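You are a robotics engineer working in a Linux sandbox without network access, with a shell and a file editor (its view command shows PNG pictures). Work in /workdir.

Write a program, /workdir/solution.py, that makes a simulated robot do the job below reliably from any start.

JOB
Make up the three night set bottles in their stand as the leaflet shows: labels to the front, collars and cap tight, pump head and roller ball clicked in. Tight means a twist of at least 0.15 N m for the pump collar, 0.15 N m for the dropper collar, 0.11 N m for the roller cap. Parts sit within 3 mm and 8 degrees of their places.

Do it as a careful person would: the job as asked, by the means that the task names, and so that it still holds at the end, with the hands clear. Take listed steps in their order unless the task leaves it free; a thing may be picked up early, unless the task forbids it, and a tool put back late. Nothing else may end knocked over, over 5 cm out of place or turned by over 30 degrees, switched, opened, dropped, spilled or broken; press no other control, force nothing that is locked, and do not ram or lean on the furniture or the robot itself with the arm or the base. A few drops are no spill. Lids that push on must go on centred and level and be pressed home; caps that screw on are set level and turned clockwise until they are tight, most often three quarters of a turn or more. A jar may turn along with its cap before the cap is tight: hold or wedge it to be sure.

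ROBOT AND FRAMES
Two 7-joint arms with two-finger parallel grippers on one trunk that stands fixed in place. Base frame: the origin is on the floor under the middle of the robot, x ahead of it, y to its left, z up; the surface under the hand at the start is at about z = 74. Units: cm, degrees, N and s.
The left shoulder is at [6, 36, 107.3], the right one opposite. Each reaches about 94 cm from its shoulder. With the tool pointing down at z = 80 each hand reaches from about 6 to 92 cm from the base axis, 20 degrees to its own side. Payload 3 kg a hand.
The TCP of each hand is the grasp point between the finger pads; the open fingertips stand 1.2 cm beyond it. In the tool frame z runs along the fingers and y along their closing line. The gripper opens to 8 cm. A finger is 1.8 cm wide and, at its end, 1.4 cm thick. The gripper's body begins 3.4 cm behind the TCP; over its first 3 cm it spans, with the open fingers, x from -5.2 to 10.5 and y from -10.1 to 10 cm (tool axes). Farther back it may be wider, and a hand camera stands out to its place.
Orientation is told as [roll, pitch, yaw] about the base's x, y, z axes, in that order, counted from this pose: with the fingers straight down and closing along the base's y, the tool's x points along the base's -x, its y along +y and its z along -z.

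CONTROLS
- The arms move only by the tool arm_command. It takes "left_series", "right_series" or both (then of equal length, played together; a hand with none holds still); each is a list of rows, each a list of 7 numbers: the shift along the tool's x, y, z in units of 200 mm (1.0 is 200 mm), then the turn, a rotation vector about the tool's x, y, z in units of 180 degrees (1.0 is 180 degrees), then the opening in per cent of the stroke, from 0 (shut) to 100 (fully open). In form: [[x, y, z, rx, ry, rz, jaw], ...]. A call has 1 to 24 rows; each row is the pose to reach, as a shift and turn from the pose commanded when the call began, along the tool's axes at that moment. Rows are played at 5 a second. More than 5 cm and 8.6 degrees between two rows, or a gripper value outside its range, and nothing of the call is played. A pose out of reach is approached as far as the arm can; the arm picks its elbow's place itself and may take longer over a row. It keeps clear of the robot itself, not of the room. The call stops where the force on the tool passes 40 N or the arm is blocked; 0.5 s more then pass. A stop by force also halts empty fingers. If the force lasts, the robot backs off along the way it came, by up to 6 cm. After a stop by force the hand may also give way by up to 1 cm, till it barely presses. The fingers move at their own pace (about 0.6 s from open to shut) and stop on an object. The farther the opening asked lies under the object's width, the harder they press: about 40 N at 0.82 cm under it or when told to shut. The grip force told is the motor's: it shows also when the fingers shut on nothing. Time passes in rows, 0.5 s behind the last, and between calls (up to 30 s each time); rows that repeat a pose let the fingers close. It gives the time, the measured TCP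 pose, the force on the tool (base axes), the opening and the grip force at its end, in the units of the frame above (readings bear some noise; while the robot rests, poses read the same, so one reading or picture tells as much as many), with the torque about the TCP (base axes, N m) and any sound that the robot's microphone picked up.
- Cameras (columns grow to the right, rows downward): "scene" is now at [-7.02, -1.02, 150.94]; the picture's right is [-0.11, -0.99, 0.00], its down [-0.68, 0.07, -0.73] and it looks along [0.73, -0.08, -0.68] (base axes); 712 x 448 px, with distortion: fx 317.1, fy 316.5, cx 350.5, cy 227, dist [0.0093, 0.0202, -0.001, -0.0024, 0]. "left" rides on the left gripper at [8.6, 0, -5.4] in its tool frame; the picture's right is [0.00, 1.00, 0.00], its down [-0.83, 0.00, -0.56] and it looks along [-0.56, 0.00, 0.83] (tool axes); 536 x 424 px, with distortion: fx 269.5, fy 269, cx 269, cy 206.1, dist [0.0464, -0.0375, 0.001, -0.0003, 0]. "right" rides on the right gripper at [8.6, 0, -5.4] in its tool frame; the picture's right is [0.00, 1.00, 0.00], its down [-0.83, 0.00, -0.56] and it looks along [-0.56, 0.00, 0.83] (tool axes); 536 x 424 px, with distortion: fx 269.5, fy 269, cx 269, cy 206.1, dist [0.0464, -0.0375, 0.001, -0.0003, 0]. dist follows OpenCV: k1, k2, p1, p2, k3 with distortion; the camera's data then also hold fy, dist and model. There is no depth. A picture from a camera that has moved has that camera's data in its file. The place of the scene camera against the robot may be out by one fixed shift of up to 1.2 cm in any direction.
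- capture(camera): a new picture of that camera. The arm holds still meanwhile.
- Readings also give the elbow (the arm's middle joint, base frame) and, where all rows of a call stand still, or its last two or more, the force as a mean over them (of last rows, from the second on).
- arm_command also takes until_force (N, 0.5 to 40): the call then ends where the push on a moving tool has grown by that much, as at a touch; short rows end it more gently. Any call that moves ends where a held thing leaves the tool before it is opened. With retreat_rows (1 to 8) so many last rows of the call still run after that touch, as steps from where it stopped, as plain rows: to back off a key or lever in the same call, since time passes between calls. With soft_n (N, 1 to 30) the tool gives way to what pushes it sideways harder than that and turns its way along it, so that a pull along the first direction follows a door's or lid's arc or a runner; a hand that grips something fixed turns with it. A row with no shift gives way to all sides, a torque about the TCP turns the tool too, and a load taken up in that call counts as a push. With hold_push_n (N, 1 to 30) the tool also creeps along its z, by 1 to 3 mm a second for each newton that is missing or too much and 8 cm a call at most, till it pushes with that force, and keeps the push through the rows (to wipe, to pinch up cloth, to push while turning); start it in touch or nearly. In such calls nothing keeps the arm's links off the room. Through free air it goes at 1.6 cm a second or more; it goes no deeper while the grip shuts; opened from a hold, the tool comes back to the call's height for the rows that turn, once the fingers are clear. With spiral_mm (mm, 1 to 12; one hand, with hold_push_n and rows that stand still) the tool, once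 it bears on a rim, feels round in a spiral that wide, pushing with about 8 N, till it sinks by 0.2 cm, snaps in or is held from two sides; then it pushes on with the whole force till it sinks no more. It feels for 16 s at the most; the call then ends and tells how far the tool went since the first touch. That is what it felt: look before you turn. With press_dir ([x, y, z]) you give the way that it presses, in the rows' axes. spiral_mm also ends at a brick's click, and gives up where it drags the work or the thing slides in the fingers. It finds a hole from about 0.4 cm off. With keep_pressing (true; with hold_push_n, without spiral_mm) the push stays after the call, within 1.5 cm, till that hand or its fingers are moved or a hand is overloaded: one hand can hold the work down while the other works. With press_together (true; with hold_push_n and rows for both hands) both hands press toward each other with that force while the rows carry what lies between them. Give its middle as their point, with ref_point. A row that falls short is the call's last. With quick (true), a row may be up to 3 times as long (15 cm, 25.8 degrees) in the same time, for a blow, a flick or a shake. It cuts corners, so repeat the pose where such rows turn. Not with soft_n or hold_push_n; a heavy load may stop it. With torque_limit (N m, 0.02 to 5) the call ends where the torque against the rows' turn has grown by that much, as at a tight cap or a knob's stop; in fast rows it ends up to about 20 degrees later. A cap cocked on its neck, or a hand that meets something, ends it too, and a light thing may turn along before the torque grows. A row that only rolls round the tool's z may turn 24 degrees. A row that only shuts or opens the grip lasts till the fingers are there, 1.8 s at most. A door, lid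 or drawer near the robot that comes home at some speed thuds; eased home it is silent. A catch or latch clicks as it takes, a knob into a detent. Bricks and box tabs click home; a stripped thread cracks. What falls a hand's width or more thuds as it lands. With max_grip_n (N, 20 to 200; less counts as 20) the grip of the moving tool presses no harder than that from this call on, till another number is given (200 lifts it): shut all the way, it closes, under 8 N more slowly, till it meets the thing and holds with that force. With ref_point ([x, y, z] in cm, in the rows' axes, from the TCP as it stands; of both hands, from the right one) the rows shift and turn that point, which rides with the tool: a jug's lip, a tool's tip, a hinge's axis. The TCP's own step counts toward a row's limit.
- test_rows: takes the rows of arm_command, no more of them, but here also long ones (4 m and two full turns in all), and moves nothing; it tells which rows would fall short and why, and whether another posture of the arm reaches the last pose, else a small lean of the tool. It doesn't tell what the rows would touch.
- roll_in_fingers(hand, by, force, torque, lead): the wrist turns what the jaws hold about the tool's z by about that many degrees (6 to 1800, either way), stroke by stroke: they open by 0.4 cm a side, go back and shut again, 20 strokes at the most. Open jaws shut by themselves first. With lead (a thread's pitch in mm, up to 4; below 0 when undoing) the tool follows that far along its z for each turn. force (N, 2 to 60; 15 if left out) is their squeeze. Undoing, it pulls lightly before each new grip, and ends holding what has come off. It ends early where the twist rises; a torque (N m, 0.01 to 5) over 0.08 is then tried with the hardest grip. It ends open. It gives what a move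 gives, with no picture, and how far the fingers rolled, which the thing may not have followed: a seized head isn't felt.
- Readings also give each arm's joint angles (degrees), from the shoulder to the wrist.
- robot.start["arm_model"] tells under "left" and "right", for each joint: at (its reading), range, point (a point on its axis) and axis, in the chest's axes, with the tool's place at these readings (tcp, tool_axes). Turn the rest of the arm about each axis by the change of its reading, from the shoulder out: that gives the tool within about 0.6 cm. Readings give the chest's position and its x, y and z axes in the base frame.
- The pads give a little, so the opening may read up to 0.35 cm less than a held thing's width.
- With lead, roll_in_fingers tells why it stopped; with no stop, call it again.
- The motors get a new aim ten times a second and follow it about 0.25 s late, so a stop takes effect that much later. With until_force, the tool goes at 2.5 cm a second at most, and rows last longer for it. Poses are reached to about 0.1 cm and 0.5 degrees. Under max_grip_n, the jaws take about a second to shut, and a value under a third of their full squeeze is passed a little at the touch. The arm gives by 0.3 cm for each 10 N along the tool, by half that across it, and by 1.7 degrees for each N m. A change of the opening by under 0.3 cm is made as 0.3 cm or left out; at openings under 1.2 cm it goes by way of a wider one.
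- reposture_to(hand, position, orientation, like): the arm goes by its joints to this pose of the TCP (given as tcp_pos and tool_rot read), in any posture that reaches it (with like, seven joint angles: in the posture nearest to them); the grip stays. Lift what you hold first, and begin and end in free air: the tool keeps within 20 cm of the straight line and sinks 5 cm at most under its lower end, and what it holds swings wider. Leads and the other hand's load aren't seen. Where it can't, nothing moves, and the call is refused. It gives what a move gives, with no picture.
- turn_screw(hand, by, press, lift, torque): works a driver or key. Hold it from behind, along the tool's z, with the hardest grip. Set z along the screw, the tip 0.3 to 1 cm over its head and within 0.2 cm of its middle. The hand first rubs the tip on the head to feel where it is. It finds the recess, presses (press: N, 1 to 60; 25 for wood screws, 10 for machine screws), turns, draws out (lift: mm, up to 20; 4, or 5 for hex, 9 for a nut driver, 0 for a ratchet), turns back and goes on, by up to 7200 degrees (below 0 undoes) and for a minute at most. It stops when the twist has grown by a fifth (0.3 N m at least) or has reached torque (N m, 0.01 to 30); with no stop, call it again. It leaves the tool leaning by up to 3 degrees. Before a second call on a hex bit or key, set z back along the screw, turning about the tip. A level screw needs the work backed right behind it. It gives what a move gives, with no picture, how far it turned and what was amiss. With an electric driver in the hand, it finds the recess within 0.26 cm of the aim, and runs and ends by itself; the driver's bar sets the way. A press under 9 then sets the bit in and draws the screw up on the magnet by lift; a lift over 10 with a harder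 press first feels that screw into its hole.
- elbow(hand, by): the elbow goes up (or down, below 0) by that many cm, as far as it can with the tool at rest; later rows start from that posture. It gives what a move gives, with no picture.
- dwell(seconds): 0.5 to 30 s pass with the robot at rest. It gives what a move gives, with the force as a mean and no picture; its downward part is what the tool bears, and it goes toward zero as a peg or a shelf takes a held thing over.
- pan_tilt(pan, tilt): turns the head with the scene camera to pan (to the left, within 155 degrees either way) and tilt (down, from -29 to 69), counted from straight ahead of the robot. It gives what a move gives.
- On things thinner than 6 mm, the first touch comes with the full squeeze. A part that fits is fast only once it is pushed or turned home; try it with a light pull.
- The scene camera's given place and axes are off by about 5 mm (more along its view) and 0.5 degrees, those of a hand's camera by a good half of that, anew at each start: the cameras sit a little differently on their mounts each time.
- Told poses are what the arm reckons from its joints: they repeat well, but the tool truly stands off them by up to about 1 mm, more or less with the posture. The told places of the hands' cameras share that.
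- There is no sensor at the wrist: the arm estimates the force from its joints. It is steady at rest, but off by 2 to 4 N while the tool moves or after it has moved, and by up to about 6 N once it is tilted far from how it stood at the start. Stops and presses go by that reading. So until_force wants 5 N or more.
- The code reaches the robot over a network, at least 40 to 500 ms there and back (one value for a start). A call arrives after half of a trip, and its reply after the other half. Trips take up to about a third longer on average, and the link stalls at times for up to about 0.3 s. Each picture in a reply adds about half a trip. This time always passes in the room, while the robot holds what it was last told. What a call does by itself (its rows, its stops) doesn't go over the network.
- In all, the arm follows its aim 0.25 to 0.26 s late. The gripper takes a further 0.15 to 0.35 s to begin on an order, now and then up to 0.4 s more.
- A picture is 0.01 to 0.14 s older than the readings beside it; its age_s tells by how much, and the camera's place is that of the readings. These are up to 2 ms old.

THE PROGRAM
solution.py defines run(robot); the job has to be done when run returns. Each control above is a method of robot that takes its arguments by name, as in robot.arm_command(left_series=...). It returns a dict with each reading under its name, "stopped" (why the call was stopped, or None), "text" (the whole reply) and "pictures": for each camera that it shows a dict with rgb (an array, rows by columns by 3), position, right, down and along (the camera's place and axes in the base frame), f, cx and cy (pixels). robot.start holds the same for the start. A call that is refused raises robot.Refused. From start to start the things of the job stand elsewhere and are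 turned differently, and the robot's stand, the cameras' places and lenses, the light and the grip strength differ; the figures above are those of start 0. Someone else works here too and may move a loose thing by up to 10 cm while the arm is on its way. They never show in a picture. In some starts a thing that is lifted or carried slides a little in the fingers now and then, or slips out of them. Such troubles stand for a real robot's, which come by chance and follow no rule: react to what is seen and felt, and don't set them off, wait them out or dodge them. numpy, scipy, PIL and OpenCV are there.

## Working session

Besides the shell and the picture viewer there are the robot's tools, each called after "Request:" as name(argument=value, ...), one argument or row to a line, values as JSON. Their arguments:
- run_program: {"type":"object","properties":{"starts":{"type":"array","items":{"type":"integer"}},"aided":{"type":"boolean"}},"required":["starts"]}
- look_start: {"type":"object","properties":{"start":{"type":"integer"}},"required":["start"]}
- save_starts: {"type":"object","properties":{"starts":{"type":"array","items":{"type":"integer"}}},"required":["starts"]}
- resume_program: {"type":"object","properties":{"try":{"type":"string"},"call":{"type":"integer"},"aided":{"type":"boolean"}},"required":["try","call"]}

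Start 0 reads:
t: 0.0
left_tcp_pos: [63.98, 22.71, 100.8]
left_tool_rot: [0.0, 0.0, 0.1]
left_ft_force: [0.0, 0.0, 0.0]
left_ft_torque: [0.0, 0.0, 0.0]
left_finger_gap: 8.0
left_grasp_force: 0.1
left_joint angles: [8.5, 11.6, 4.6, 113.2, -1.1, 55.3, 13.7]
left_elbow: [20.19, 33.2, 136.62]
right_tcp_pos: [60.14, -28.7, 103.93]
right_tool_rot: [0.0, 0.0, 0.0]
right_ft_force: [0.0, 0.0, 0.0]
right_ft_torque: [0.0, 0.0, 0.0]
right_finger_gap: 8.0
right_grasp_force: 0.0
right_joint angles: [5.2, 1.6, 2.5, 121.4, -0.1, 57.0, 7.7]
right_elbow: [15.11, -34.8, 138.7]
chest position: [0.0, 0.0, 107.3]
chest axes: [[1.0, 0.0, 0.0], [0.0, 1.0, 0.0], [0.0, 0.0, 1.0]]
head pan, tilt: [-6.2, 42.9]
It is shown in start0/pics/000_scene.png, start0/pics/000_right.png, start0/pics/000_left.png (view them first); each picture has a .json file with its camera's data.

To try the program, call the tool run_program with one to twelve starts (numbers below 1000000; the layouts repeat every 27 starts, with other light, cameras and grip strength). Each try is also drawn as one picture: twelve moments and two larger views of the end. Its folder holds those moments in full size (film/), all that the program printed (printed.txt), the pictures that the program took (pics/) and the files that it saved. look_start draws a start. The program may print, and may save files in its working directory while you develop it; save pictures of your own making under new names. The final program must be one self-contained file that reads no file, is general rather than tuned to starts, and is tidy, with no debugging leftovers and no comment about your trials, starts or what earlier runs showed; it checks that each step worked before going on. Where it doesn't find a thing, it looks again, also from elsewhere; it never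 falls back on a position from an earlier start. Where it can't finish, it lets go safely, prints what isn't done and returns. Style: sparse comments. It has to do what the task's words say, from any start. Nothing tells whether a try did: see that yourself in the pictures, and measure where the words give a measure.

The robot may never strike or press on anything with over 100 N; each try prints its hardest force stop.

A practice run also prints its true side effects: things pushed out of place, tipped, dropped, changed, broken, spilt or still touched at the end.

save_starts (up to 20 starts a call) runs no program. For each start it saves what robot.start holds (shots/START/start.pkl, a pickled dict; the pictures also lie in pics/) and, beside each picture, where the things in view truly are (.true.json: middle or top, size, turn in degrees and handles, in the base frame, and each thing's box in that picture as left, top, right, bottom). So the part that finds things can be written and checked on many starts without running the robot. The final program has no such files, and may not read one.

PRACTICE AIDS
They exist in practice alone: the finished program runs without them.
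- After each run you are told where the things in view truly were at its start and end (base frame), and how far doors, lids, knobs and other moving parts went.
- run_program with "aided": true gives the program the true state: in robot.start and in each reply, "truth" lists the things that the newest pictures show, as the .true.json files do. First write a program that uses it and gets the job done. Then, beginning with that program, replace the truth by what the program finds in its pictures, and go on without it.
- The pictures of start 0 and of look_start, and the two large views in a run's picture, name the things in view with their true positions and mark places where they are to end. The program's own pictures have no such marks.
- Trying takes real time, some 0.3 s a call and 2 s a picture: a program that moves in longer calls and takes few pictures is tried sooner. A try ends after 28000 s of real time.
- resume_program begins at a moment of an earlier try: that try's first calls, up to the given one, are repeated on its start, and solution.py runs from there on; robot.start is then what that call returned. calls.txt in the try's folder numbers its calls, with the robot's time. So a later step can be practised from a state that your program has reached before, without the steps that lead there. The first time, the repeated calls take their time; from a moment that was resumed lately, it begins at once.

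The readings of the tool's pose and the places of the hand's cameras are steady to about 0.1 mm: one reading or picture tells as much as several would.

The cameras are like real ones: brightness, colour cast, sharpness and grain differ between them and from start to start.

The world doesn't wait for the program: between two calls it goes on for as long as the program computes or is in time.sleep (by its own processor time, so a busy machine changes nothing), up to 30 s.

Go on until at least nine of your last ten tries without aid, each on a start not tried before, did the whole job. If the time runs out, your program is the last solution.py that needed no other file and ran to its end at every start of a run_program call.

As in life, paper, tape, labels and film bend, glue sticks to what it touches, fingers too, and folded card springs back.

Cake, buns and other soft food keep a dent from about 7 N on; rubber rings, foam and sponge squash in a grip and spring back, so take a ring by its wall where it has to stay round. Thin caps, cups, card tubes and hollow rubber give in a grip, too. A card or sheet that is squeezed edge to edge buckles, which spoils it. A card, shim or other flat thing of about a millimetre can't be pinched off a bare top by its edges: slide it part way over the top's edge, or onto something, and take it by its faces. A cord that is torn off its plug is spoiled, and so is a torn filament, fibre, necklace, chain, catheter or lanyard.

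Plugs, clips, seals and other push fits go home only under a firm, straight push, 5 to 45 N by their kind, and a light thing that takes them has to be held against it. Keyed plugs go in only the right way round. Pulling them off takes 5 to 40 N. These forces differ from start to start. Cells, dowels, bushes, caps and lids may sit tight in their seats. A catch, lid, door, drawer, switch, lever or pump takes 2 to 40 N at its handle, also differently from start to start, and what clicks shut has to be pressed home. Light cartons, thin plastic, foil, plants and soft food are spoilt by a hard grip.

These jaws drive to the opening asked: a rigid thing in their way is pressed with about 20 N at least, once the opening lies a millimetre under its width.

```bash
cd /workdir; ls -laR . | head -50; cat start0/pics/*.json | head -200; nproc; free -g; python3 -c "import cv2,scipy,numpy;print(cv2.__version__,scipy.__version__,numpy.__version__)"
```

```text
.:
total 16
drwxr-xr-x  4 agent agent 4096 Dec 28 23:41 .
drwxr-xr-x 22 root  root  4096 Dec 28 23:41 ..
drwxr-xr-x  2 agent agent 4096 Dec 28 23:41 pics
drwxr-xr-x  3 agent agent 4096 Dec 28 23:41 start0

./pics:
total 8
drwxr-xr-x 2 agent agent 4096 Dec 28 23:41 .
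drwxr-xr-x 4 agent agent 4096 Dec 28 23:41 ..

./start0:
total 12
drwxr-xr-x 3 agent agent 4096 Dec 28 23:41 .
drwxr-xr-x 4 agent agent 4096 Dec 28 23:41 ..
drwxr-xr-x 2 agent agent 4096 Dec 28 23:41 pics

./start0/pics:
total 1052
drwxr-xr-x 2 agent agent   4096 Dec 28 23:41 .
drwxr-xr-x 3 agent agent   4096 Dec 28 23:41 ..
-rw-r--r-- 1 agent agent    269 Jan  1  1970 000_left.json
-rw-r--r-- 1 agent agent 320376 Jan  1  1970 000_left.png
-rw-r--r-- 1 agent agent    272 Jan  1  1970 000_right.json
-rw-r--r-- 1 agent agent 301364 Jan  1  1970 000_right.png
-rw-r--r-- 1 agent agent    275 Jan  1  1970 000_scene.json
-rw-r--r-- 1 agent agent 428046 Jan  1  1970 000_scene.png
{"position": [55.32, 22.72, 106.12], "right": [-0.0018, 1.0, 0.0007], "down": [0.827, 0.0011, 0.5621], "along": [0.5621, 0.0015, -0.827], "f": 269.5, "cx": 269.0, "cy": 206.1, "fy": 269.0, "dist": [0.0464, -0.0375, 0.001, -0.0003, 0], "model": "radial", "age_s": 0.111}{"position": [51.63, -28.65, 109.37], "right": [-0.0009, 1.0, 0.0005], "down": [0.8273, 0.0004, 0.5619], "along": [0.5619, 0.0009, -0.8273], "f": 269.5, "cx": 269.0, "cy": 206.1, "fy": 269.0, "dist": [0.0464, -0.0375, 0.001, -0.0003, 0], "model": "radial", "age_s": 0.116}{"position": [-7.02, -1.02, 150.94], "right": [-0.1081, -0.9941, 0.0], "down": [-0.6768, 0.0736, -0.7325], "along": [0.7282, -0.0792, -0.6808], "f": 317.1, "cx": 350.5, "cy": 227.0, "fy": 316.5, "dist": [0.0093, 0.0202, -0.001, -0.0024, 0], "model": "radial", "age_s": 0.096}2
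               total        used        free      shared  buff/cache   available
Mem:               3           0           3           0           0           3
Swap:              0           0           0
4.12.0 1.16.1 2.3.5
```

View /workdir/start0/pics/000_scene.png

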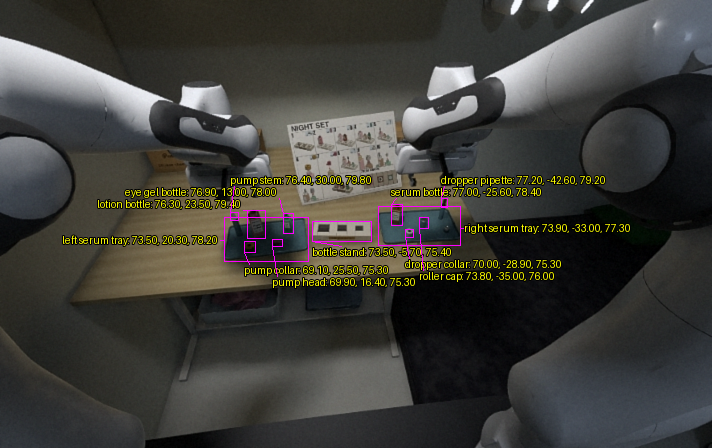

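View /workdir/start0/pics/000_right.png

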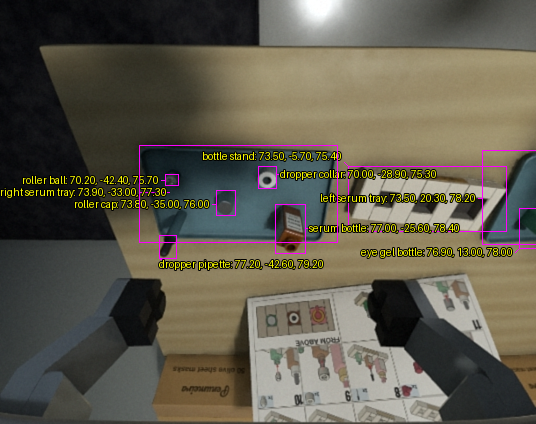

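View /workdir/start0/pics/000_left.png

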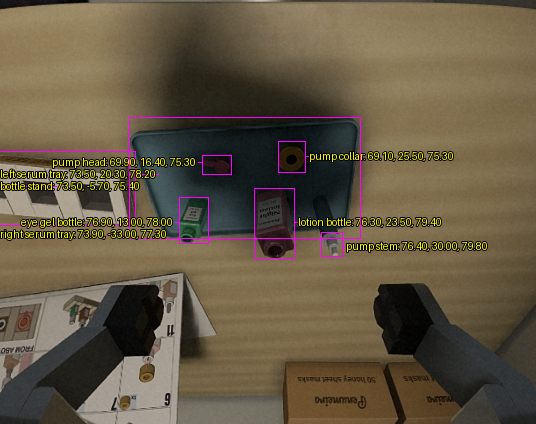

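Request:
save_starts(
  starts=[0,1,2,3,4,5,6,7,8,9,10,11,12,13],
)

```text
shots/0: start.pkl, pics/000_scene.true.json, pics/000_right.true.json, pics/000_left.true.json
shots/1: start.pkl, pics/000_scene.true.json, pics/000_right.true.json, pics/000_left.true.json
shots/2: start.pkl, pics/000_scene.true.json, pics/000_right.true.json, pics/000_left.true.json
shots/3: start.pkl, pics/000_scene.true.json, pics/000_right.true.json, pics/000_left.true.json
shots/4: start.pkl, pics/000_scene.true.json, pics/000_right.true.json, pics/000_left.true.json
shots/5: start.pkl, pics/000_scene.true.json, pics/000_right.true.json, pics/000_left.true.json
shots/6: start.pkl, pics/000_scene.true.json, pics/000_right.true.json, pics/000_left.true.json
shots/7: start.pkl, pics/000_scene.true.json, pics/000_right.true.json, pics/000_left.true.json
shots/8: start.pkl, pics/000_scene.true.json, pics/000_right.true.json, pics/000_left.true.json
shots/9: start.pkl, pics/000_scene.true.json, pics/000_right.true.json, pics/000_left.true.json
shots/10: start.pkl, pics/000_scene.true.json, pics/000_right.true.json, pics/000_left.true.json
shots/11: start.pkl, pics/000_scene.true.json, pics/000_right.true.json, pics/000_left.true.json
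shots/12: start.pkl, pics/000_scene.true.json, pics/000_right.true.json, pics/000_left.true.json
shots/13: start.pkl, pics/000_scene.true.json, pics/000_right.true.json, pics/000_left.true.json
```

Request:
look_start(
  start=1,
)

```text
t: 0.0
left_tcp_pos: [61.86, 17.72, 107.98]
left_tool_rot: [0.0, -0.1, 0.0]
left_ft_force: [0.0, 0.0, 0.0]
left_ft_torque: [0.0, 0.0, 0.0]
left_finger_gap: 8.0
left_grasp_force: 0.1
left_joint angles: [12.5, 6.5, 5.8, 109.1, -0.7, 64.4, 18.6]
left_elbow: [17.31, 32.59, 137.82]
right_tcp_pos: [49.67, -23.84, 99.79]
right_tool_rot: [0.0, 0.0, 0.0]
right_ft_force: [0.0, 0.0, 0.0]
right_ft_torque: [0.0, 0.0, 0.0]
right_finger_gap: 8.0
right_grasp_force: 0.1
right_joint angles: [8.5, -10.5, 7.0, 142.1, 1.7, 48.4, 14.3]
right_elbow: [8.09, -34.71, 139.92]
chest position: [-0.0, -0.01, 107.3]
chest axes: [[1.0, 0.0, 0.0], [0.0, 1.0, 0.0], [0.0, 0.0, 1.0]]
head pan, tilt: [-1.8, 41.7]
pictures: runs/002_start1/pics/000_scene.png, runs/002_start1/pics/000_right.png, runs/002_start1/pics/000_left.png
```

```bash
cd /workdir; cat shots/0/pics/000_scene.true.json; echo; cat shots/0/pics/000_right.true.json; echo; python3 -c "
import pickle
d=pickle.load(open('shots/0/start.pkl','rb'))
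for k,v in d.items():
    if k=='pictures':
        for c,p in v.items(): print(c,{a:(b if a!='rgb' else b.shape) for a,b in p.items()})
    else: print(k,v)
"; ls shots/0/pics
```

```text
{"time_s": 0.0, "things": [{"name": "bottle stand", "centre": [73.5, -5.7, 75.4], "size": [20.0, 7.6, 2.8], "yaw": -97.0, "tilt": 0, "foot_top_z": [74.0, 76.8], "box": [312, 221, 371, 241]}, {"name": "lotion bottle", "centre": [76.3, 23.5, 79.4], "size": [3.8, 3.8, 10.0], "yaw": -72.0, "tilt": 0, "foot_top_z": [74.4, 84.4], "box": [247, 210, 265, 238]}, {"name": "serum bottle", "centre": [77.0, -25.6, 78.4], "size": [3.2, 3.2, 8.0], "yaw": -111.0, "tilt": 0, "foot_top_z": [74.4, 82.4], "box": [391, 204, 402, 225]}, {"name": "eye gel bottle", "centre": [76.9, 13.0, 78.0], "size": [2.6, 2.6, 7.2], "yaw": -98.0, "tilt": 0, "foot_top_z": [74.4, 81.6], "box": [283, 213, 293, 233]}, {"name": "pump stem", "centre": [76.4, 30.0, 79.8], "size": [2.3, 2.3, 10.4], "yaw": -86.0, "tilt": 0, "foot_top_z": [74.6, 85.0], "box": [230, 212, 238, 220]}, {"name": "dropper pipette", "centre": [77.2, -42.6, 79.2], "size": [1.7, 1.7, 9.2], "yaw": -91.0, "tilt": 0, "foot_top_z": [74.6, 83.8], "box": [441, 198, 447, 207]}, {"name": "pump collar", "centre": [69.1, 25.5, 75.3], "size": [3.2, 3.2, 1.8], "yaw": -86.0, "tilt": 0, "foot_top_z": [74.4, 76.2], "box": [244, 241, 255, 252]}, {"name": "pump head", "centre": [69.9, 16.4, 75.3], "size": [1.8, 3.3, 1.8], "yaw": -16.0, "tilt": 0, "foot_top_z": [74.4, 76.2], "box": [272, 239, 282, 246]}, {"name": "dropper collar", "centre": [70.0, -28.9, 75.3], "size": [2.6, 2.6, 1.8], "yaw": -91.0, "tilt": 0, "foot_top_z": [74.4, 76.2], "box": [405, 229, 413, 237]}, {"name": "roller ball", "centre": [70.2, -42.4, 75.7], "size": [1.5, 1.5, 2.2], "yaw": -91.0, "tilt": 0, "foot_top_z":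 [74.6, 76.8]}, {"name": "roller cap", "centre": [73.8, -35.0, 76.0], "size": [2.4, 2.4, 3.2], "yaw": -91.0, "tilt": 0, "foot_top_z": [74.4, 77.6], "box": [419, 217, 428, 228]}, {"name": "left serum tray", "centre": [73.5, 20.3, 78.2], "size": [27.0, 16.0, 8.4], "yaw": -86.0, "tilt": 0, "foot_top_z": [74.0, 82.4], "box": [224, 217, 308, 261]}, {"name": "right serum tray", "centre": [73.9, -33.0, 77.3], "size": [27.0, 16.0, 6.6], "yaw": -91.0, "tilt": 0, "foot_top_z": [74.0, 80.6], "box": [378, 206, 460, 245]}]}
{"time_s": 0.0, "things": [{"name": "bottle stand", "centre": [73.5, -5.7, 75.4], "size": [20.0, 7.6, 2.8], "yaw": -97.0, "tilt": 0, "foot_top_z": [74.0, 76.8], "box": [348, 166, 506, 231]}, {"name": "lotion bottle", "centre": [76.3, 23.5, 79.4], "size": [3.8, 3.8, 10.0], "yaw": -72.0, "tilt": 0, "foot_top_z": [74.4, 84.4]}, {"name": "serum bottle", "centre": [77.0, -25.6, 78.4], "size": [3.2, 3.2, 8.0], "yaw": -111.0, "tilt": 0, "foot_top_z": [74.4, 82.4], "box": [275, 204, 305, 253]}, {"name": "eye gel bottle", "centre": [76.9, 13.0, 78.0], "size": [2.6, 2.6, 7.2], "yaw": -98.0, "tilt": 0, "foot_top_z": [74.4, 81.6], "box": [519, 208, 560, 248]}, {"name": "pump stem", "centre": [76.4, 30.0, 79.8], "size": [2.3, 2.3, 10.4], "yaw": -86.0, "tilt": 0, "foot_top_z": [74.6, 85.0]}, {"name": "dropper pipette", "centre": [77.2, -42.6, 79.2], "size": [1.7, 1.7, 9.2], "yaw": -91.0, "tilt": 0, "foot_top_z": [74.6, 83.8], "box": [159, 235, 176, 258]}, {"name": "pump collar", "centre": [69.1, 25.5, 75.3], "size": [3.2, 3.2, 1.8], "yaw": -86.0, "tilt": 0, "foot_top_z": [74.4, 76.2]}, {"name": "pump head", "centre": [69.9, 16.4, 75.3], "size": [1.8, 3.3, 1.8], "yaw": -16.0, "tilt": 0, "foot_top_z": [74.4, 76.2]}, {"name": "dropper collar", "centre": [70.0, -28.9, 75.3], "size":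 [2.6, 2.6, 1.8], "yaw": -91.0, "tilt": 0, "foot_top_z": [74.4, 76.2], "box": [258, 166, 276, 188]}, {"name": "roller ball", "centre": [70.2, -42.4, 75.7], "size": [1.5, 1.5, 2.2], "yaw": -91.0, "tilt": 0, "foot_top_z": [74.6, 76.8], "box": [165, 174, 178, 185]}, {"name": "roller cap", "centre": [73.8, -35.0, 76.0], "size": [2.4, 2.4, 3.2], "yaw": -91.0, "tilt": 0, "foot_top_z": [74.4, 77.6], "box": [216, 190, 235, 215]}, {"name": "left serum tray", "centre": [73.5, 20.3, 78.2], "size": [27.0, 16.0, 8.4], "yaw": -86.0, "tilt": 0, "foot_top_z": [74.0, 82.4], "box": [482, 150, 560, 244]}, {"name": "right serum tray", "centre": [73.9, -33.0, 77.3], "size": [27.0, 16.0, 6.6], "yaw": -91.0, "tilt": 0, "foot_top_z": [74.0, 80.6], "box": [139, 145, 337, 242]}]}
stopped None
text t: 0.0
left_tcp_pos: [63.98, 22.71, 100.8]
left_tool_rot: [0.0, 0.0, 0.1]
left_ft_force: [0.0, 0.0, 0.0]
left_ft_torque: [0.0, 0.0, 0.0]
left_finger_gap: 8.0
left_grasp_force: 0.1
left_joint angles: [8.5, 11.6, 4.6, 113.2, -1.1, 55.3, 13.7]
left_elbow: [20.19, 33.2, 136.62]
right_tcp_pos: [60.14, -28.7, 103.93]
right_tool_rot: [0.0, 0.0, 0.0]
right_ft_force: [0.0, 0.0, 0.0]
right_ft_torque: [0.0, 0.0, 0.0]
right_finger_gap: 8.0
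right_grasp_force: 0.0
right_joint angles: [5.2, 1.6, 2.5, 121.4, -0.1, 57.0, 7.7]
right_elbow: [15.11, -34.8, 138.7]
chest position: [0.0, 0.0, 107.3]
chest axes: [[1.0, 0.0, 0.0], [0.0, 1.0, 0.0], [0.0, 0.0, 1.0]]
head pan, tilt: [-6.2, 42.9]
t 0.0
left_tcp_pos [63.98, 22.71, 100.8]
left_tool_rot [0.0, 0.0, 0.1]
left_ft_force [0.0, 0.0, 0.0]
left_ft_torque [0.0, 0.0, 0.0]
left_finger_gap 8.0
left_grasp_force 0.1
left_joint angles [8.5, 11.6, 4.6, 113.2, -1.1, 55.3, 13.7]
left_elbow [20.19, 33.2, 136.62]
right_tcp_pos [60.14, -28.7, 103.93]
right_tool_rot [0.0, 0.0, 0.0]
right_ft_force [0.0, 0.0, 0.0]
right_ft_torque [0.0, 0.0, 0.0]
right_finger_gap 8.0
right_grasp_force 0.0
right_joint angles [5.2, 1.6, 2.5, 121.4, -0.1, 57.0, 7.7]
right_elbow [15.11, -34.8, 138.7]
chest position [0.0, 0.0, 107.3]
chest axes [[1.0, 0.0, 0.0], [0.0, 1.0, 0.0], [0.0, 0.0, 1.0]]
head pan, tilt [-6.2, 42.9]
scene {'position': array([ -7.02,  -1.02, 150.94]), 'right': array([-0.1081, -0.9941,  0.    ]), 'down': array([-0.6768,  0.0736, -0.7325]), 'along': array([ 0.7282, -0.0792, -0.6808]), 'f': 317.1, 'cx': 350.5, 'cy': 227.0, 'fy': 316.5, 'dist': array([ 0.0093,  0.0202, -0.001 , -0.0024,  0.    ]), 'model': 'radial', 'age_s': 0.096, 'rgb': (448, 712, 3)}
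right {'position': array([ 51.63, -28.65, 109.37]), 'right': array([-9.e-04,  1.e+00,  5.e-04]), 'down': array([8.273e-01, 4.000e-04, 5.619e-01]), 'along': array([ 0.5619,  0.0009, -0.8273]), 'f': 269.5, 'cx': 269.0, 'cy': 206.1, 'fy': 269.0, 'dist': array([ 0.0464, -0.0375,  0.001 , -0.0003,  0.    ]), 'model': 'radial', 'age_s': 0.116, 'rgb': (424, 536, 3)}
left {'position': array([ 55.32,  22.72, 106.12]), 'right': array([-1.8e-03,  1.0e+00,  7.0e-04]), 'down': array([0.827 , 0.0011, 0.5621]), 'along': array([ 0.5621,  0.0015, -0.827 ]), 'f': 269.5, 'cx': 269.0, 'cy': 206.1, 'fy': 269.0, 'dist': array([ 0.0464, -0.0375,  0.001 , -0.0003,  0.    ]), 'model': 'radial', 'age_s': 0.111, 'rgb': (424, 536, 3)}
arm_model {'left': {'at': [8.49, 11.61, 4.64, 113.16, -1.13, 55.27, 13.73], 'range': [[-164.0, 164.0], [-99.0, 99.0], [-164.0, 164.0], [6.0, 174.0], [-164.0, 164.0], [-33.0, 179.0], [-209.0, 119.0]], 'point': [[6.0, 36.0, 0.0], [6.0, 36.0, 0.0], [12.29, 35.06, 30.95], [20.16, 33.21, 29.3], [55.43, 24.79, 14.2], [55.43, 24.79, 14.2], [63.98, 22.71, 3.5]], 'axis': [[0.0, 0.0, -1.0], [0.1476, 0.989, 0.0], [-0.1991, 0.0297, -0.9795], [0.2255, 0.9741, -0.0163], [-0.7985, 0.1944, 0.5698], [0.2365, 0.9716, 0.0], [0.0001, 0.0, 1.0]], 'slides': [False, False, False, False, False, False, False], 'tcp': [63.97, 22.71, -6.5], 'tool_axes': [[-1.0, -0.0009, 0.0001], [-0.0009, 1.0, 0.0], [-0.0001, 0.0, -1.0]]}, 'right': {'at': [5.21, 1.63, 2.47, 121.41, -0.09, 56.98, 7.72], 'range': [[-164.0, 164.0], [-99.0, 99.0], [-164.0, 164.0], [6.0, 174.0], [-164.0, 164.0], [-33.0, 179.0], [-209.0, 119.0]], 'point': [[6.0, -36.0, 0.0], [6.0, -36.0, 0.0], [6.9, -35.92, 31.59], [15.07, -34.82, 31.35], [51.43, -29.89, 17.33], [51.43, -29.89, 17.33], [60.14, -28.71, 6.63]], 'axis': [[0.0, 0.0, 1.0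], [-0.0908, 0.9959, 0.0], [0.0284, 0.0026, 0.9996], [-0.1337, 0.991, 0.0012], [0.8307, 0.1127, -0.5452], [-0.1345, 0.9909, -0.0001], [-0.0003, -0.0001, -1.0]], 'slides': [False, False, False, False, False, False, False], 'tcp': [60.14, -28.71, -3.37], 'tool_axes': [[-1.0, -0.0002, 0.0003], [-0.0002, 1.0, -0.0001], [-0.0003, -0.0001, -1.0]]}}
000_left.json
000_left.png
000_left.true.json
000_right.json
000_right.png
000_right.true.json
000_scene.json
000_scene.png
000_scene.true.json
```

View /workdir/runs/002_start1/pics/000_scene.png

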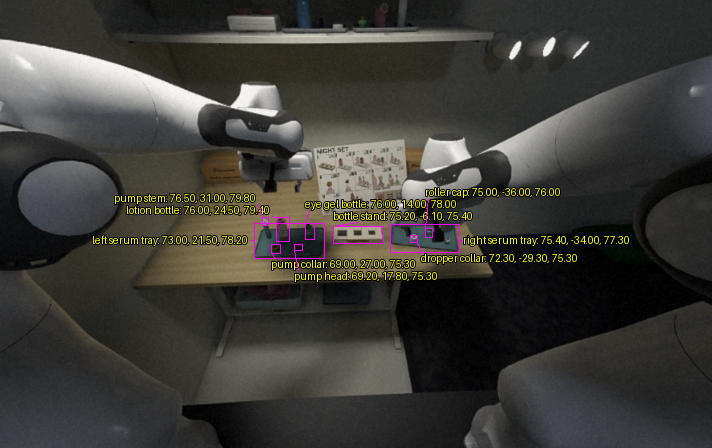

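Request:
save_starts(
  starts=[14,15,16,17,18,19,20,21,22,23,24,25,26],
)

```text
shots/14: start.pkl, pics/000_scene.true.json, pics/000_right.true.json, pics/000_left.true.json
shots/15: start.pkl, pics/000_scene.true.json, pics/000_right.true.json, pics/000_left.true.json
shots/16: start.pkl, pics/000_scene.true.json, pics/000_right.true.json, pics/000_left.true.json
shots/17: start.pkl, pics/000_scene.true.json, pics/000_right.true.json, pics/000_left.true.json
shots/18: start.pkl, pics/000_scene.true.json, pics/000_right.true.json, pics/000_left.true.json
shots/19: start.pkl, pics/000_scene.true.json, pics/000_right.true.json, pics/000_left.true.json
shots/20: start.pkl, pics/000_scene.true.json, pics/000_right.true.json, pics/000_left.true.json
shots/21: start.pkl, pics/000_scene.true.json, pics/000_right.true.json, pics/000_left.true.json
shots/22: start.pkl, pics/000_scene.true.json, pics/000_right.true.json, pics/000_left.true.json
shots/23: start.pkl, pics/000_scene.true.json, pics/000_right.true.json, pics/000_left.true.json
shots/24: start.pkl, pics/000_scene.true.json, pics/000_right.true.json, pics/000_left.true.json
shots/25: start.pkl, pics/000_scene.true.json, pics/000_right.true.json, pics/000_left.true.json
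shots/26: start.pkl, pics/000_scene.true.json, pics/000_right.true.json, pics/000_left.true.json
```

```bash
cd /workdir; cat > tab.py <<'E'
import json,pickle,glob
for s in range(27):
    T={}
    for c in ['scene','left','right']:
        for t in json.load(open(f'shots/{s}/pics/000_{c}.true.json'))['things']: T[t['name']]=t
    d=pickle.load(open(f'shots/{s}/start.pkl','rb'))
    print(s,d['left_tcp_pos'],d['right_tcp_pos'],d['head pan, tilt'])
    print('   ',' | '.join(f"{n.replace(' serum','')[:12]} {t['centre'][0]:.1f},{t['centre'][1]:.1f},{t['foot_top_z'][0]:.1f} {t['yaw']:.0f}" for n,t in T.items()))
E
python3 tab.py
```

```text
0 [63.98, 22.71, 100.8] [60.14, -28.7, 103.93] [-6.2, 42.9]
    bottle stand 73.5,-5.7,74.0 -97 | lotion bottl 76.3,23.5,74.4 -72 | serum bottle 77.0,-25.6,74.4 -111 | eye gel bott 76.9,13.0,74.4 -98 | pump stem 76.4,30.0,74.6 -86 | dropper pipe 77.2,-42.6,74.6 -91 | pump collar 69.1,25.5,74.4 -86 | pump head 69.9,16.4,74.4 -16 | dropper coll 70.0,-28.9,74.4 -91 | roller ball 70.2,-42.4,74.6 -91 | roller cap 73.8,-35.0,74.4 -91 | left tray 73.5,20.3,74.0 -86 | right tray 73.9,-33.0,74.0 -91
1 [61.86, 17.72, 107.98] [49.67, -23.84, 99.79] [-1.8, 41.7]
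    bottle stand 75.2,-6.1,74.0 -91 | lotion bottl 76.0,24.5,74.4 -76 | serum bottle 79.9,-27.3,74.4 -122 | eye gel bott 76.0,14.0,74.4 -102 | pump stem 76.5,31.0,74.6 -90 | pump collar 69.0,27.0,74.4 -90 | pump head 69.2,17.8,74.4 -20 | dropper coll 72.3,-29.3,74.4 -102 | roller ball 70.0,-42.6,74.6 -102 | roller cap 75.0,-36.0,74.4 -102 | left tray 73.0,21.5,74.0 -90 | right tray 75.4,-34.0,74.0 -102
2 [44.77, 29.67, 105.8] [59.6, -16.99, 101.27] [4.8, 39.4]
    bottle stand 77.3,10.1,74.0 -94 | lotion bottl 81.0,39.5,74.4 -76 | serum bottle 80.6,-11.7,74.4 -108 | eye gel bott 81.0,29.0,74.4 -102 | pump stem 81.5,46.0,74.6 -90 | dropper pipe 81.6,-28.7,74.6 -88 | pump collar 74.0,42.0,74.4 -90 | pump head 74.3,32.8,74.4 -20 | dropper coll 73.7,-15.4,74.4 -88 | roller ball 74.6,-28.9,74.6 -88 | roller cap 77.9,-21.3,74.4 -88 | right tray 77.8,-19.3,74.0 -88
3 [50.7, 30.81, 100.54] [52.26, -22.67, 103.97] [6.0, 41.1]
    bottle stand 72.9,4.2,74.0 -94 | lotion bottl 76.0,34.5,74.4 -76 | serum bottle 77.2,-14.7,74.4 -104 | eye gel bott 76.0,24.0,74.4 -102 | pump stem 76.5,41.0,74.6 -90 | dropper pipe 79.5,-31.5,74.6 -84 | pump collar 69.0,37.0,74.4 -90 | pump head 69.2,27.8,74.4 -20 | dropper coll 70.6,-18.9,74.4 -84 | roller ball 72.6,-32.3,74.6 -84 | roller cap 75.2,-24.5,74.4 -84 | left tray 73.0,31.5,74.0 -90 | right tray 75.0,-22.5,74.0 -84
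4 [61.72, 15.28, 108.41] [48.01, -25.78, 107.96] [-3.3, 42.4]
    bottle stand 73.7,-6.0,74.0 -92 | lotion bottl 77.2,22.6,74.4 -80 | serum bottle 76.4,-25.7,74.4 -110 | eye gel bott 76.5,12.1,74.4 -106 | pump stem 78.2,29.0,74.6 -94 | dropper pipe 76.9,-42.7,74.6 -90 | pump collar 70.4,25.6,74.4 -94 | pump head 70.0,16.4,74.4 -24 | dropper coll 69.4,-29.2,74.4 -90 | roller ball 69.9,-42.7,74.6 -90 | roller cap 73.4,-35.2,74.4 -90 | left tray 74.0,19.8,74.0 -94 | right tray 73.4,-33.2,74.0 -90
5 [58.0, 28.44, 99.93] [59.66, -26.81, 101.33] [4.9, 41.1]
    bottle stand 73.5,4.0,74.0 -88 | lotion bottl 77.5,33.8,74.4 -82 | serum bottle 77.1,-13.9,74.4 -108 | eye gel bott 76.4,23.4,74.4 -108 | pump stem 78.6,40.2,74.6 -96 | dropper pipe 78.2,-30.9,74.6 -88 | pump collar 70.8,37.0,74.4 -96 | pump head 70.1,27.8,74.4 -26 | dropper coll 70.2,-17.7,74.4 -88 | roller ball 71.2,-31.1,74.6 -88 | roller cap 74.4,-23.5,74.4 -88 | left tray 74.2,31.1,74.0 -96 | right tray 74.3,-21.5,74.0 -88
6 [56.0, 14.6, 107.09] [56.79, -23.15, 104.07] [0.7, 39.9]
    bottle stand 78.5,-5.5,74.0 -84 | lotion bottl 81.0,24.5,74.4 -76 | serum bottle 82.8,-24.9,74.4 -118 | eye gel bott 81.0,14.0,74.4 -102 | pump stem 81.5,31.0,74.6 -90 | dropper pipe 81.1,-41.8,74.6 -98 | pump collar 74.0,27.0,74.4 -90 | pump head 74.3,17.8,74.4 -20 | dropper coll 75.4,-27.4,74.4 -98 | roller ball 74.1,-40.9,74.6 -98 | roller cap 78.6,-33.9,74.4 -98 | right tray 78.9,-31.9,74.0 -98 | left tray 78.0,21.5,74.0 -90
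7 [55.69, 19.8, 105.65] [49.9, -33.32, 103.48] [-6.2, 42.8]
    bottle stand 80.0,-10.0,74.0 -90 | lotion bottl 82.1,19.4,74.4 -77 | serum bottle 81.3,-30.2,74.4 -100 | eye gel bott 81.9,8.9,74.4 -103 | pump stem 82.7,25.9,74.6 -91 | dropper pipe 84.8,-46.8,74.6 -80 | pump collar 75.1,22.1,74.4 -91 | pump head 75.2,12.9,74.4 -21 | dropper coll 75.0,-34.8,74.4 -80 | roller ball 77.9,-48.0,74.6 -80 | roller cap 80.0,-40.0,74.4 -80 | left tray 79.0,16.5,74.0 -91 | right tray 79.7,-38.1,74.0 -80
8 [64.99, 22.45, 109.56] [62.08, -28.8, 98.69] [-5.6, 43.8]
    bottle stand 75.0,-5.0,74.0 -90 | lotion bottl 76.7,24.4,74.4 -79 | serum bottle 77.2,-27.5,74.4 -112 | eye gel bott 76.2,13.9,74.4 -105 | pump stem 77.5,30.8,74.6 -93 | dropper pipe 77.2,-44.5,74.6 -92 | pump collar 69.8,27.2,74.4 -93 | pump head 69.6,18.0,74.4 -23 | dropper coll 70.1,-30.8,74.4 -92 | roller ball 70.2,-44.3,74.6 -92 | roller cap 73.9,-36.9,74.4 -92 | right tray 74.0,-34.9,74.0 -92 | left tray 73.5,21.5,74.0 -93
9 [64.77, 17.75, 104.96] [62.7, -29.6, 108.36] [-3.4, 42.5]
    bottle stand 74.7,-5.7,74.0 -92 | lotion bottl 81.0,24.5,74.4 -76 | serum bottle 81.5,-26.2,74.4 -113 | eye gel bott 81.0,14.0,74.4 -102 | pump stem 81.5,31.0,74.6 -90 | dropper pipe 81.2,-43.2,74.6 -93 | pump collar 74.0,27.0,74.4 -90 | pump head 74.3,17.8,74.4 -20 | dropper coll 74.4,-29.4,74.4 -93 | roller ball 74.2,-42.9,74.6 -93 | roller cap 78.1,-35.6,74.4 -93 | left tray 78.0,21.5,74.0 -90 | right tray 78.2,-33.6,74.0 -93
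10 [56.43, 22.99, 107.54] [34.44, -66.83, 101.78] [-1.2, 40.8]
    bottle stand 76.4,-4.9,74.0 -101 | lotion bottl 81.0,24.5,74.4 -76 | serum bottle 83.0,-25.3,74.4 -111 | eye gel bott 81.0,14.0,74.4 -102 | pump stem 81.5,31.0,74.6 -90 | dropper pipe 83.1,-42.3,74.6 -91 | pump collar 74.0,27.0,74.4 -90 | pump head 74.2,17.8,74.4 -20 | dropper coll 75.9,-28.7,74.4 -91 | roller cap 79.8,-34.7,74.4 -91 | left tray 78.0,21.5,74.0 -90
11 [46.64, 27.45, 104.23] [54.34, -25.13, 107.43] [-0.9, 33.0]
    bottle stand 78.2,4.2,74.0 -86 | lotion bottl 81.0,34.5,74.4 -76 | serum bottle 80.8,-14.3,74.4 -109 | eye gel bott 81.0,24.0,74.4 -102 | pump stem 81.5,41.0,74.6 -90 | dropper pipe 81.5,-31.3,74.6 -89 | pump collar 74.0,37.0,74.4 -90 | pump head 74.2,27.8,74.4 -20 | dropper coll 73.9,-17.9,74.4 -89 | roller ball 74.5,-31.4,74.6 -89 | roller cap 77.9,-23.8,74.4 -89 | right tray 77.9,-21.8,74.0 -89 | left tray 78.0,31.5,74.0 -90
12 [55.02, 30.46, 103.49] [59.25, -16.58, 107.22] [3.2, 41.7]
    bottle stand 75.0,5.0,74.0 -90 | lotion bottl 76.0,34.5,74.4 -76 | serum bottle 78.6,-15.3,74.4 -113 | eye gel bott 76.0,24.0,74.4 -102 | pump stem 76.5,41.0,74.6 -90 | dropper pipe 78.4,-32.3,74.6 -93 | pump collar 69.0,37.0,74.4 -90 | pump head 69.3,27.8,74.4 -20 | dropper coll 71.5,-18.5,74.4 -93 | roller ball 71.4,-32.0,74.6 -93 | roller cap 75.2,-24.7,74.4 -93 | left tray 73.0,31.5,74.0 -90 | right tray 75.3,-22.7,74.0 -93
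13 [52.44, 20.84, 102.67] [38.19, -62.95, 98.86] [-4.7, 34.0]
    bottle stand 72.2,5.5,74.0 -86 | lotion bottl 76.0,34.5,74.4 -76 | serum bottle 75.9,-15.3,74.4 -97 | eye gel bott 76.0,24.0,74.4 -102 | pump stem 76.5,41.0,74.6 -90 | dropper pipe 80.3,-31.7,74.6 -77 | pump collar 69.0,37.0,74.4 -90 | pump head 69.3,27.8,74.4 -20 | dropper coll 69.9,-20.3,74.4 -77 | roller ball 73.5,-33.3,74.6 -77 | roller cap 75.2,-25.2,74.4 -77 | left tray 73.0,31.5,74.0 -90
14 [49.74, 18.82, 98.73] [60.07, -33.87, 104.81] [-5.7, 43.1]
    bottle stand 72.0,-9.2,74.0 -91 | lotion bottl 76.0,19.5,74.4 -76 | serum bottle 79.0,-29.2,74.4 -116 | eye gel bott 76.0,9.0,74.4 -102 | pump stem 76.5,26.0,74.6 -90 | dropper pipe 77.8,-46.2,74.6 -96 | pump collar 69.0,22.0,74.4 -90 | pump head 69.2,12.8,74.4 -20 | dropper coll 71.7,-32.0,74.4 -96 | roller ball 70.8,-45.5,74.6 -96 | roller cap 75.1,-38.4,74.4 -96 | left tray 73.0,16.5,74.0 -90 | right tray 75.3,-36.4,74.0 -96
15 [56.19, 32.71, 101.65] [54.44, -20.14, 107.91] [3.2, 42.0]
    bottle stand 74.3,4.5,74.0 -87 | lotion bottl 75.6,33.3,74.4 -74 | serum bottle 77.7,-14.8,74.4 -108 | eye gel bott 75.9,22.8,74.4 -100 | pump stem 75.8,39.8,74.6 -88 | dropper pipe 78.9,-31.8,74.6 -88 | pump collar 68.5,35.5,74.4 -88 | pump head 69.0,26.3,74.4 -18 | dropper coll 70.9,-18.6,74.4 -88 | roller ball 71.9,-32.1,74.6 -88 | roller cap 75.1,-24.4,74.4 -88 | left tray 72.7,30.2,74.0 -88 | right tray 75.0,-22.4,74.0 -88
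16 [51.74, 16.99, 107.87] [36.35, -65.04, 104.04] [0.2, 42.1]
    bottle stand 72.2,0.3,74.0 -88 | lotion bottl 76.0,29.5,74.4 -76 | serum bottle 76.1,-20.0,74.4 -103 | eye gel bott 76.0,19.0,74.4 -102 | pump stem 76.5,36.0,74.6 -90 | dropper pipe 78.7,-36.9,74.6 -83 | pump collar 69.0,32.0,74.4 -90 | pump head 69.3,22.8,74.4 -20 | dropper coll 69.6,-24.4,74.4 -83 | roller ball 71.8,-37.7,74.6 -83 | roller cap 74.3,-29.8,74.4 -83 | left tray 73.0,26.5,74.0 -90
17 [61.98, 25.91, 104.41] [52.29, -32.71, 103.35] [-1.7, 43.0]
    bottle stand 72.3,-5.3,74.0 -83 | lotion bottl 76.0,24.5,74.4 -76 | serum bottle 78.6,-27.9,74.4 -118 | eye gel bott 76.0,14.0,74.4 -102 | pump stem 76.5,31.0,74.6 -90 | dropper pipe 76.7,-44.8,74.6 -98 | pump collar 69.0,27.0,74.4 -90 | pump head 69.2,17.8,74.4 -20 | dropper coll 71.2,-30.4,74.4 -98 | roller ball 69.8,-43.8,74.6 -98 | roller cap 74.3,-36.9,74.4 -98 | left tray 73.0,21.5,74.0 -90 | right tray 74.6,-34.9,74.0 -98
18 [63.01, 17.12, 106.96] [54.55, -39.78, 101.87] [-1.0, 42.6]
    bottle stand 72.6,-11.2,74.0 -90 | lotion bottl 75.7,17.8,74.4 -76 | serum bottle 77.1,-30.4,74.4 -108 | eye gel bott 75.7,7.3,74.4 -102 | pump stem 76.2,24.3,74.6 -90 | dropper pipe 78.3,-47.4,74.6 -88 | pump collar 68.7,20.3,74.4 -90 | pump head 68.9,11.1,74.4 -20 | dropper coll 70.2,-34.2,74.4 -88 | roller ball 71.3,-47.7,74.6 -88 | roller cap 74.5,-40.0,74.4 -88 | left tray 72.7,14.8,74.0 -90 | right tray 74.4,-38.0,74.0 -88
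19 [56.25, 23.45, 100.04] [58.48, -29.95, 109.5] [2.3, 42.4]
    bottle stand 75.0,0.0,74.0 -90 | lotion bottl 77.5,28.5,74.4 -79 | serum bottle 76.4,-19.4,74.4 -113 | eye gel bott 76.9,18.0,74.4 -105 | pump stem 78.3,34.9,74.6 -93 | dropper pipe 75.9,-36.4,74.6 -93 | pump collar 70.6,31.3,74.4 -93 | pump head 70.3,22.1,74.4 -23 | dropper coll 69.2,-22.5,74.4 -93 | roller ball 68.9,-36.0,74.6 -93 | roller cap 72.9,-28.7,74.4 -93 | left tray 74.3,25.6,74.0 -93 | right tray 73.0,-26.7,74.0 -93
20 [48.36, 17.73, 104.22] [57.98, -21.22, 99.11] [-2.5, 41.7]
    bottle stand 72.0,0.4,74.0 -93 | lotion bottl 76.0,29.5,74.4 -76 | serum bottle 78.4,-19.2,74.4 -117 | eye gel bott 76.0,19.0,74.4 -102 | dropper pipe 76.9,-36.1,74.6 -97 | pump collar 69.0,32.0,74.4 -90 | pump head 69.2,22.8,74.4 -20 | dropper coll 71.0,-21.8,74.4 -97 | roller ball 70.0,-35.3,74.6 -97 | roller cap 74.3,-28.2,74.4 -97 | right tray 74.5,-26.2,74.0 -97 | left tray 73.0,26.5,74.0 -90
21 [39.2, 61.75, 103.59] [49.16, -27.99, 101.7] [-3.8, 40.5]
    bottle stand 81.9,-8.4,74.0 160 | lotion bottl 83.4,22.8,74.4 -84 | serum bottle 80.7,-25.1,74.4 -100 | eye gel bott 81.9,12.4,74.4 -110 | pump stem 84.7,29.2,74.6 -98 | dropper pipe 84.2,-41.7,74.6 -80 | pump collar 76.8,26.2,74.4 -98 | pump head 75.7,17.1,74.4 -28 | dropper coll 74.4,-29.7,74.4 -80 | roller ball 77.3,-42.9,74.6 -80 | roller cap 79.4,-34.9,74.4 -80 | right tray 79.1,-33.0,74.0 -80
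22 [64.16, 11.43, 98.64] [32.24, -68.8, 102.58] [-5.8, 42.1]
    bottle stand 75.0,-10.0,74.0 -90 | lotion bottl 76.0,19.5,74.4 -76 | serum bottle 76.6,-30.4,74.4 -115 | eye gel bott 76.0,9.0,74.4 -102 | pump stem 76.5,26.0,74.6 -90 | dropper pipe 75.7,-47.4,74.6 -95 | pump collar 69.0,22.0,74.4 -90 | pump head 69.2,12.8,74.4 -20 | dropper coll 69.3,-33.3,74.4 -95 | roller cap 72.8,-39.6,74.4 -95 | left tray 73.0,16.5,74.0 -90 | night set le 104.9,1.0,74.0 -85
23 [58.04, 25.62, 107.52] [59.72, -29.03, 105.68] [1.9, 41.5]
    bottle stand 80.0,5.0,74.0 -90 | lotion bottl 81.0,34.5,74.4 -76 | serum bottle 83.8,-18.0,74.4 -121 | eye gel bott 81.0,24.0,74.4 -102 | pump stem 81.5,41.0,74.6 -90 | dropper pipe 81.0,-34.8,74.6 -101 | pump collar 74.0,37.0,74.4 -90 | pump head 74.2,27.8,74.4 -20 | dropper coll 76.3,-20.1,74.4 -101 | roller ball 74.2,-33.5,74.6 -101 | roller cap 79.0,-26.8,74.4 -101 | right tray 79.4,-24.8,74.0 -101 | left tray 78.0,31.5,74.0 -90
24 [33.16, 68.05, 99.97] [56.71, -14.2, 105.46] [4.1, 42.9]
    bottle stand 70.4,10.4,74.0 -91 | lotion bottl 76.0,39.5,74.4 -76 | serum bottle 77.2,-11.6,74.4 -109 | eye gel bott 76.0,29.0,74.4 -102 | pump stem 76.5,46.0,74.6 -90 | dropper pipe 77.9,-28.6,74.6 -89 | pump collar 69.0,42.0,74.4 -90 | pump head 69.3,32.8,74.4 -20 | dropper coll 70.2,-15.2,74.4 -89 | roller ball 70.9,-28.7,74.6 -89 | roller cap 74.3,-21.1,74.4 -89 | right tray 74.3,-19.1,74.0 -89
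25 [52.86, 15.12, 109.02] [33.81, -67.43, 100.73] [-7.2, 43.0]
    bottle stand 73.1,-6.0,74.0 -90 | lotion bottl 76.9,22.4,74.4 -80 | serum bottle 76.6,-25.7,74.4 -102 | eye gel bott 76.1,11.9,74.4 -106 | pump stem 77.8,28.9,74.6 -94 | dropper pipe 79.4,-42.4,74.6 -82 | pump collar 70.1,25.4,74.4 -94 | pump head 69.7,16.2,74.4 -24 | dropper coll 70.1,-30.1,74.4 -82 | roller cap 74.9,-35.5,74.4 -82 | left tray 73.7,19.6,74.0 -94
26 [47.52, 20.02, 104.93] [50.77, -21.74, 109.12] [-4.5, 41.7]
    bottle stand 72.0,-6.0,74.0 -84 | lotion bottl 76.0,24.5,74.4 -76 | serum bottle 76.1,-25.1,74.4 -106 | eye gel bott 76.0,14.0,74.4 -102 | pump stem 76.5,31.0,74.6 -90 | dropper pipe 77.8,-42.0,74.6 -86 | pump collar 69.0,27.0,74.4 -90 | pump head 69.3,17.8,74.4 -20 | dropper coll 69.3,-29.1,74.4 -86 | roller ball 70.8,-42.5,74.6 -86 | roller cap 73.8,-34.8,74.4 -86 | left tray 73.0,21.5,74.0 -90 | right tray 73.6,-32.8,74.0 -86
```

```bash
cd /workdir; cat shots/22/pics/000_*.true.json | python3 -c "
import sys,re
print(re.findall(r'\{\"name\": \"night[^}]*\}',sys.stdin.read()))"; python3 - <<'E'
import json,glob
names=set()
for f in glob.glob('/workdir/shots/*/pics/*.true.json'):
    for t in json.load(open(f))['things']: names.add(t['name'])
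print(names)
from PIL import Image
ims=[]
W=Image.new('RGB',(4*400,7*200))
for s in range(27):
    im=Image.open(f'/workdir/shots/{s}/pics/000_scene.png').crop((156,110,556,310))
    W.paste(im,((s%4)*400,(s//4)*200))
W.save('/workdir/m.png')
E
```

```text
['{"name": "night set leaflet", "centre": [104.9, 1.0, 87.3], "size": [42.0, 19.3, 26.5], "yaw": -85.0, "tilt": 0, "foot_top_z": [74.0, 100.5], "box": [60, 294, 345, 438]}', '{"name": "night set leaflet", "centre": [104.9, 1.0, 87.3], "size": [42.0, 19.3, 26.5], "yaw": -85.0, "tilt": 0, "foot_top_z": [74.0, 100.5], "box": [438, 361, 555, 409]}', '{"name": "night set leaflet", "centre": [104.9, 1.0, 87.3], "size": [42.0, 19.3, 26.5], "yaw": -85.0, "tilt": 0, "foot_top_z": [74.0, 100.5], "box": [274, 126, 372, 209]}']
{'night set leaflet', 'serum bottle', 'bottle stand', 'pump stem', 'left serum tray', 'roller cap', 'pump collar', 'dropper collar', 'right serum tray', 'roller ball', 'pump head', 'lotion bottle', 'eye gel bottle', 'dropper pipette'}
```

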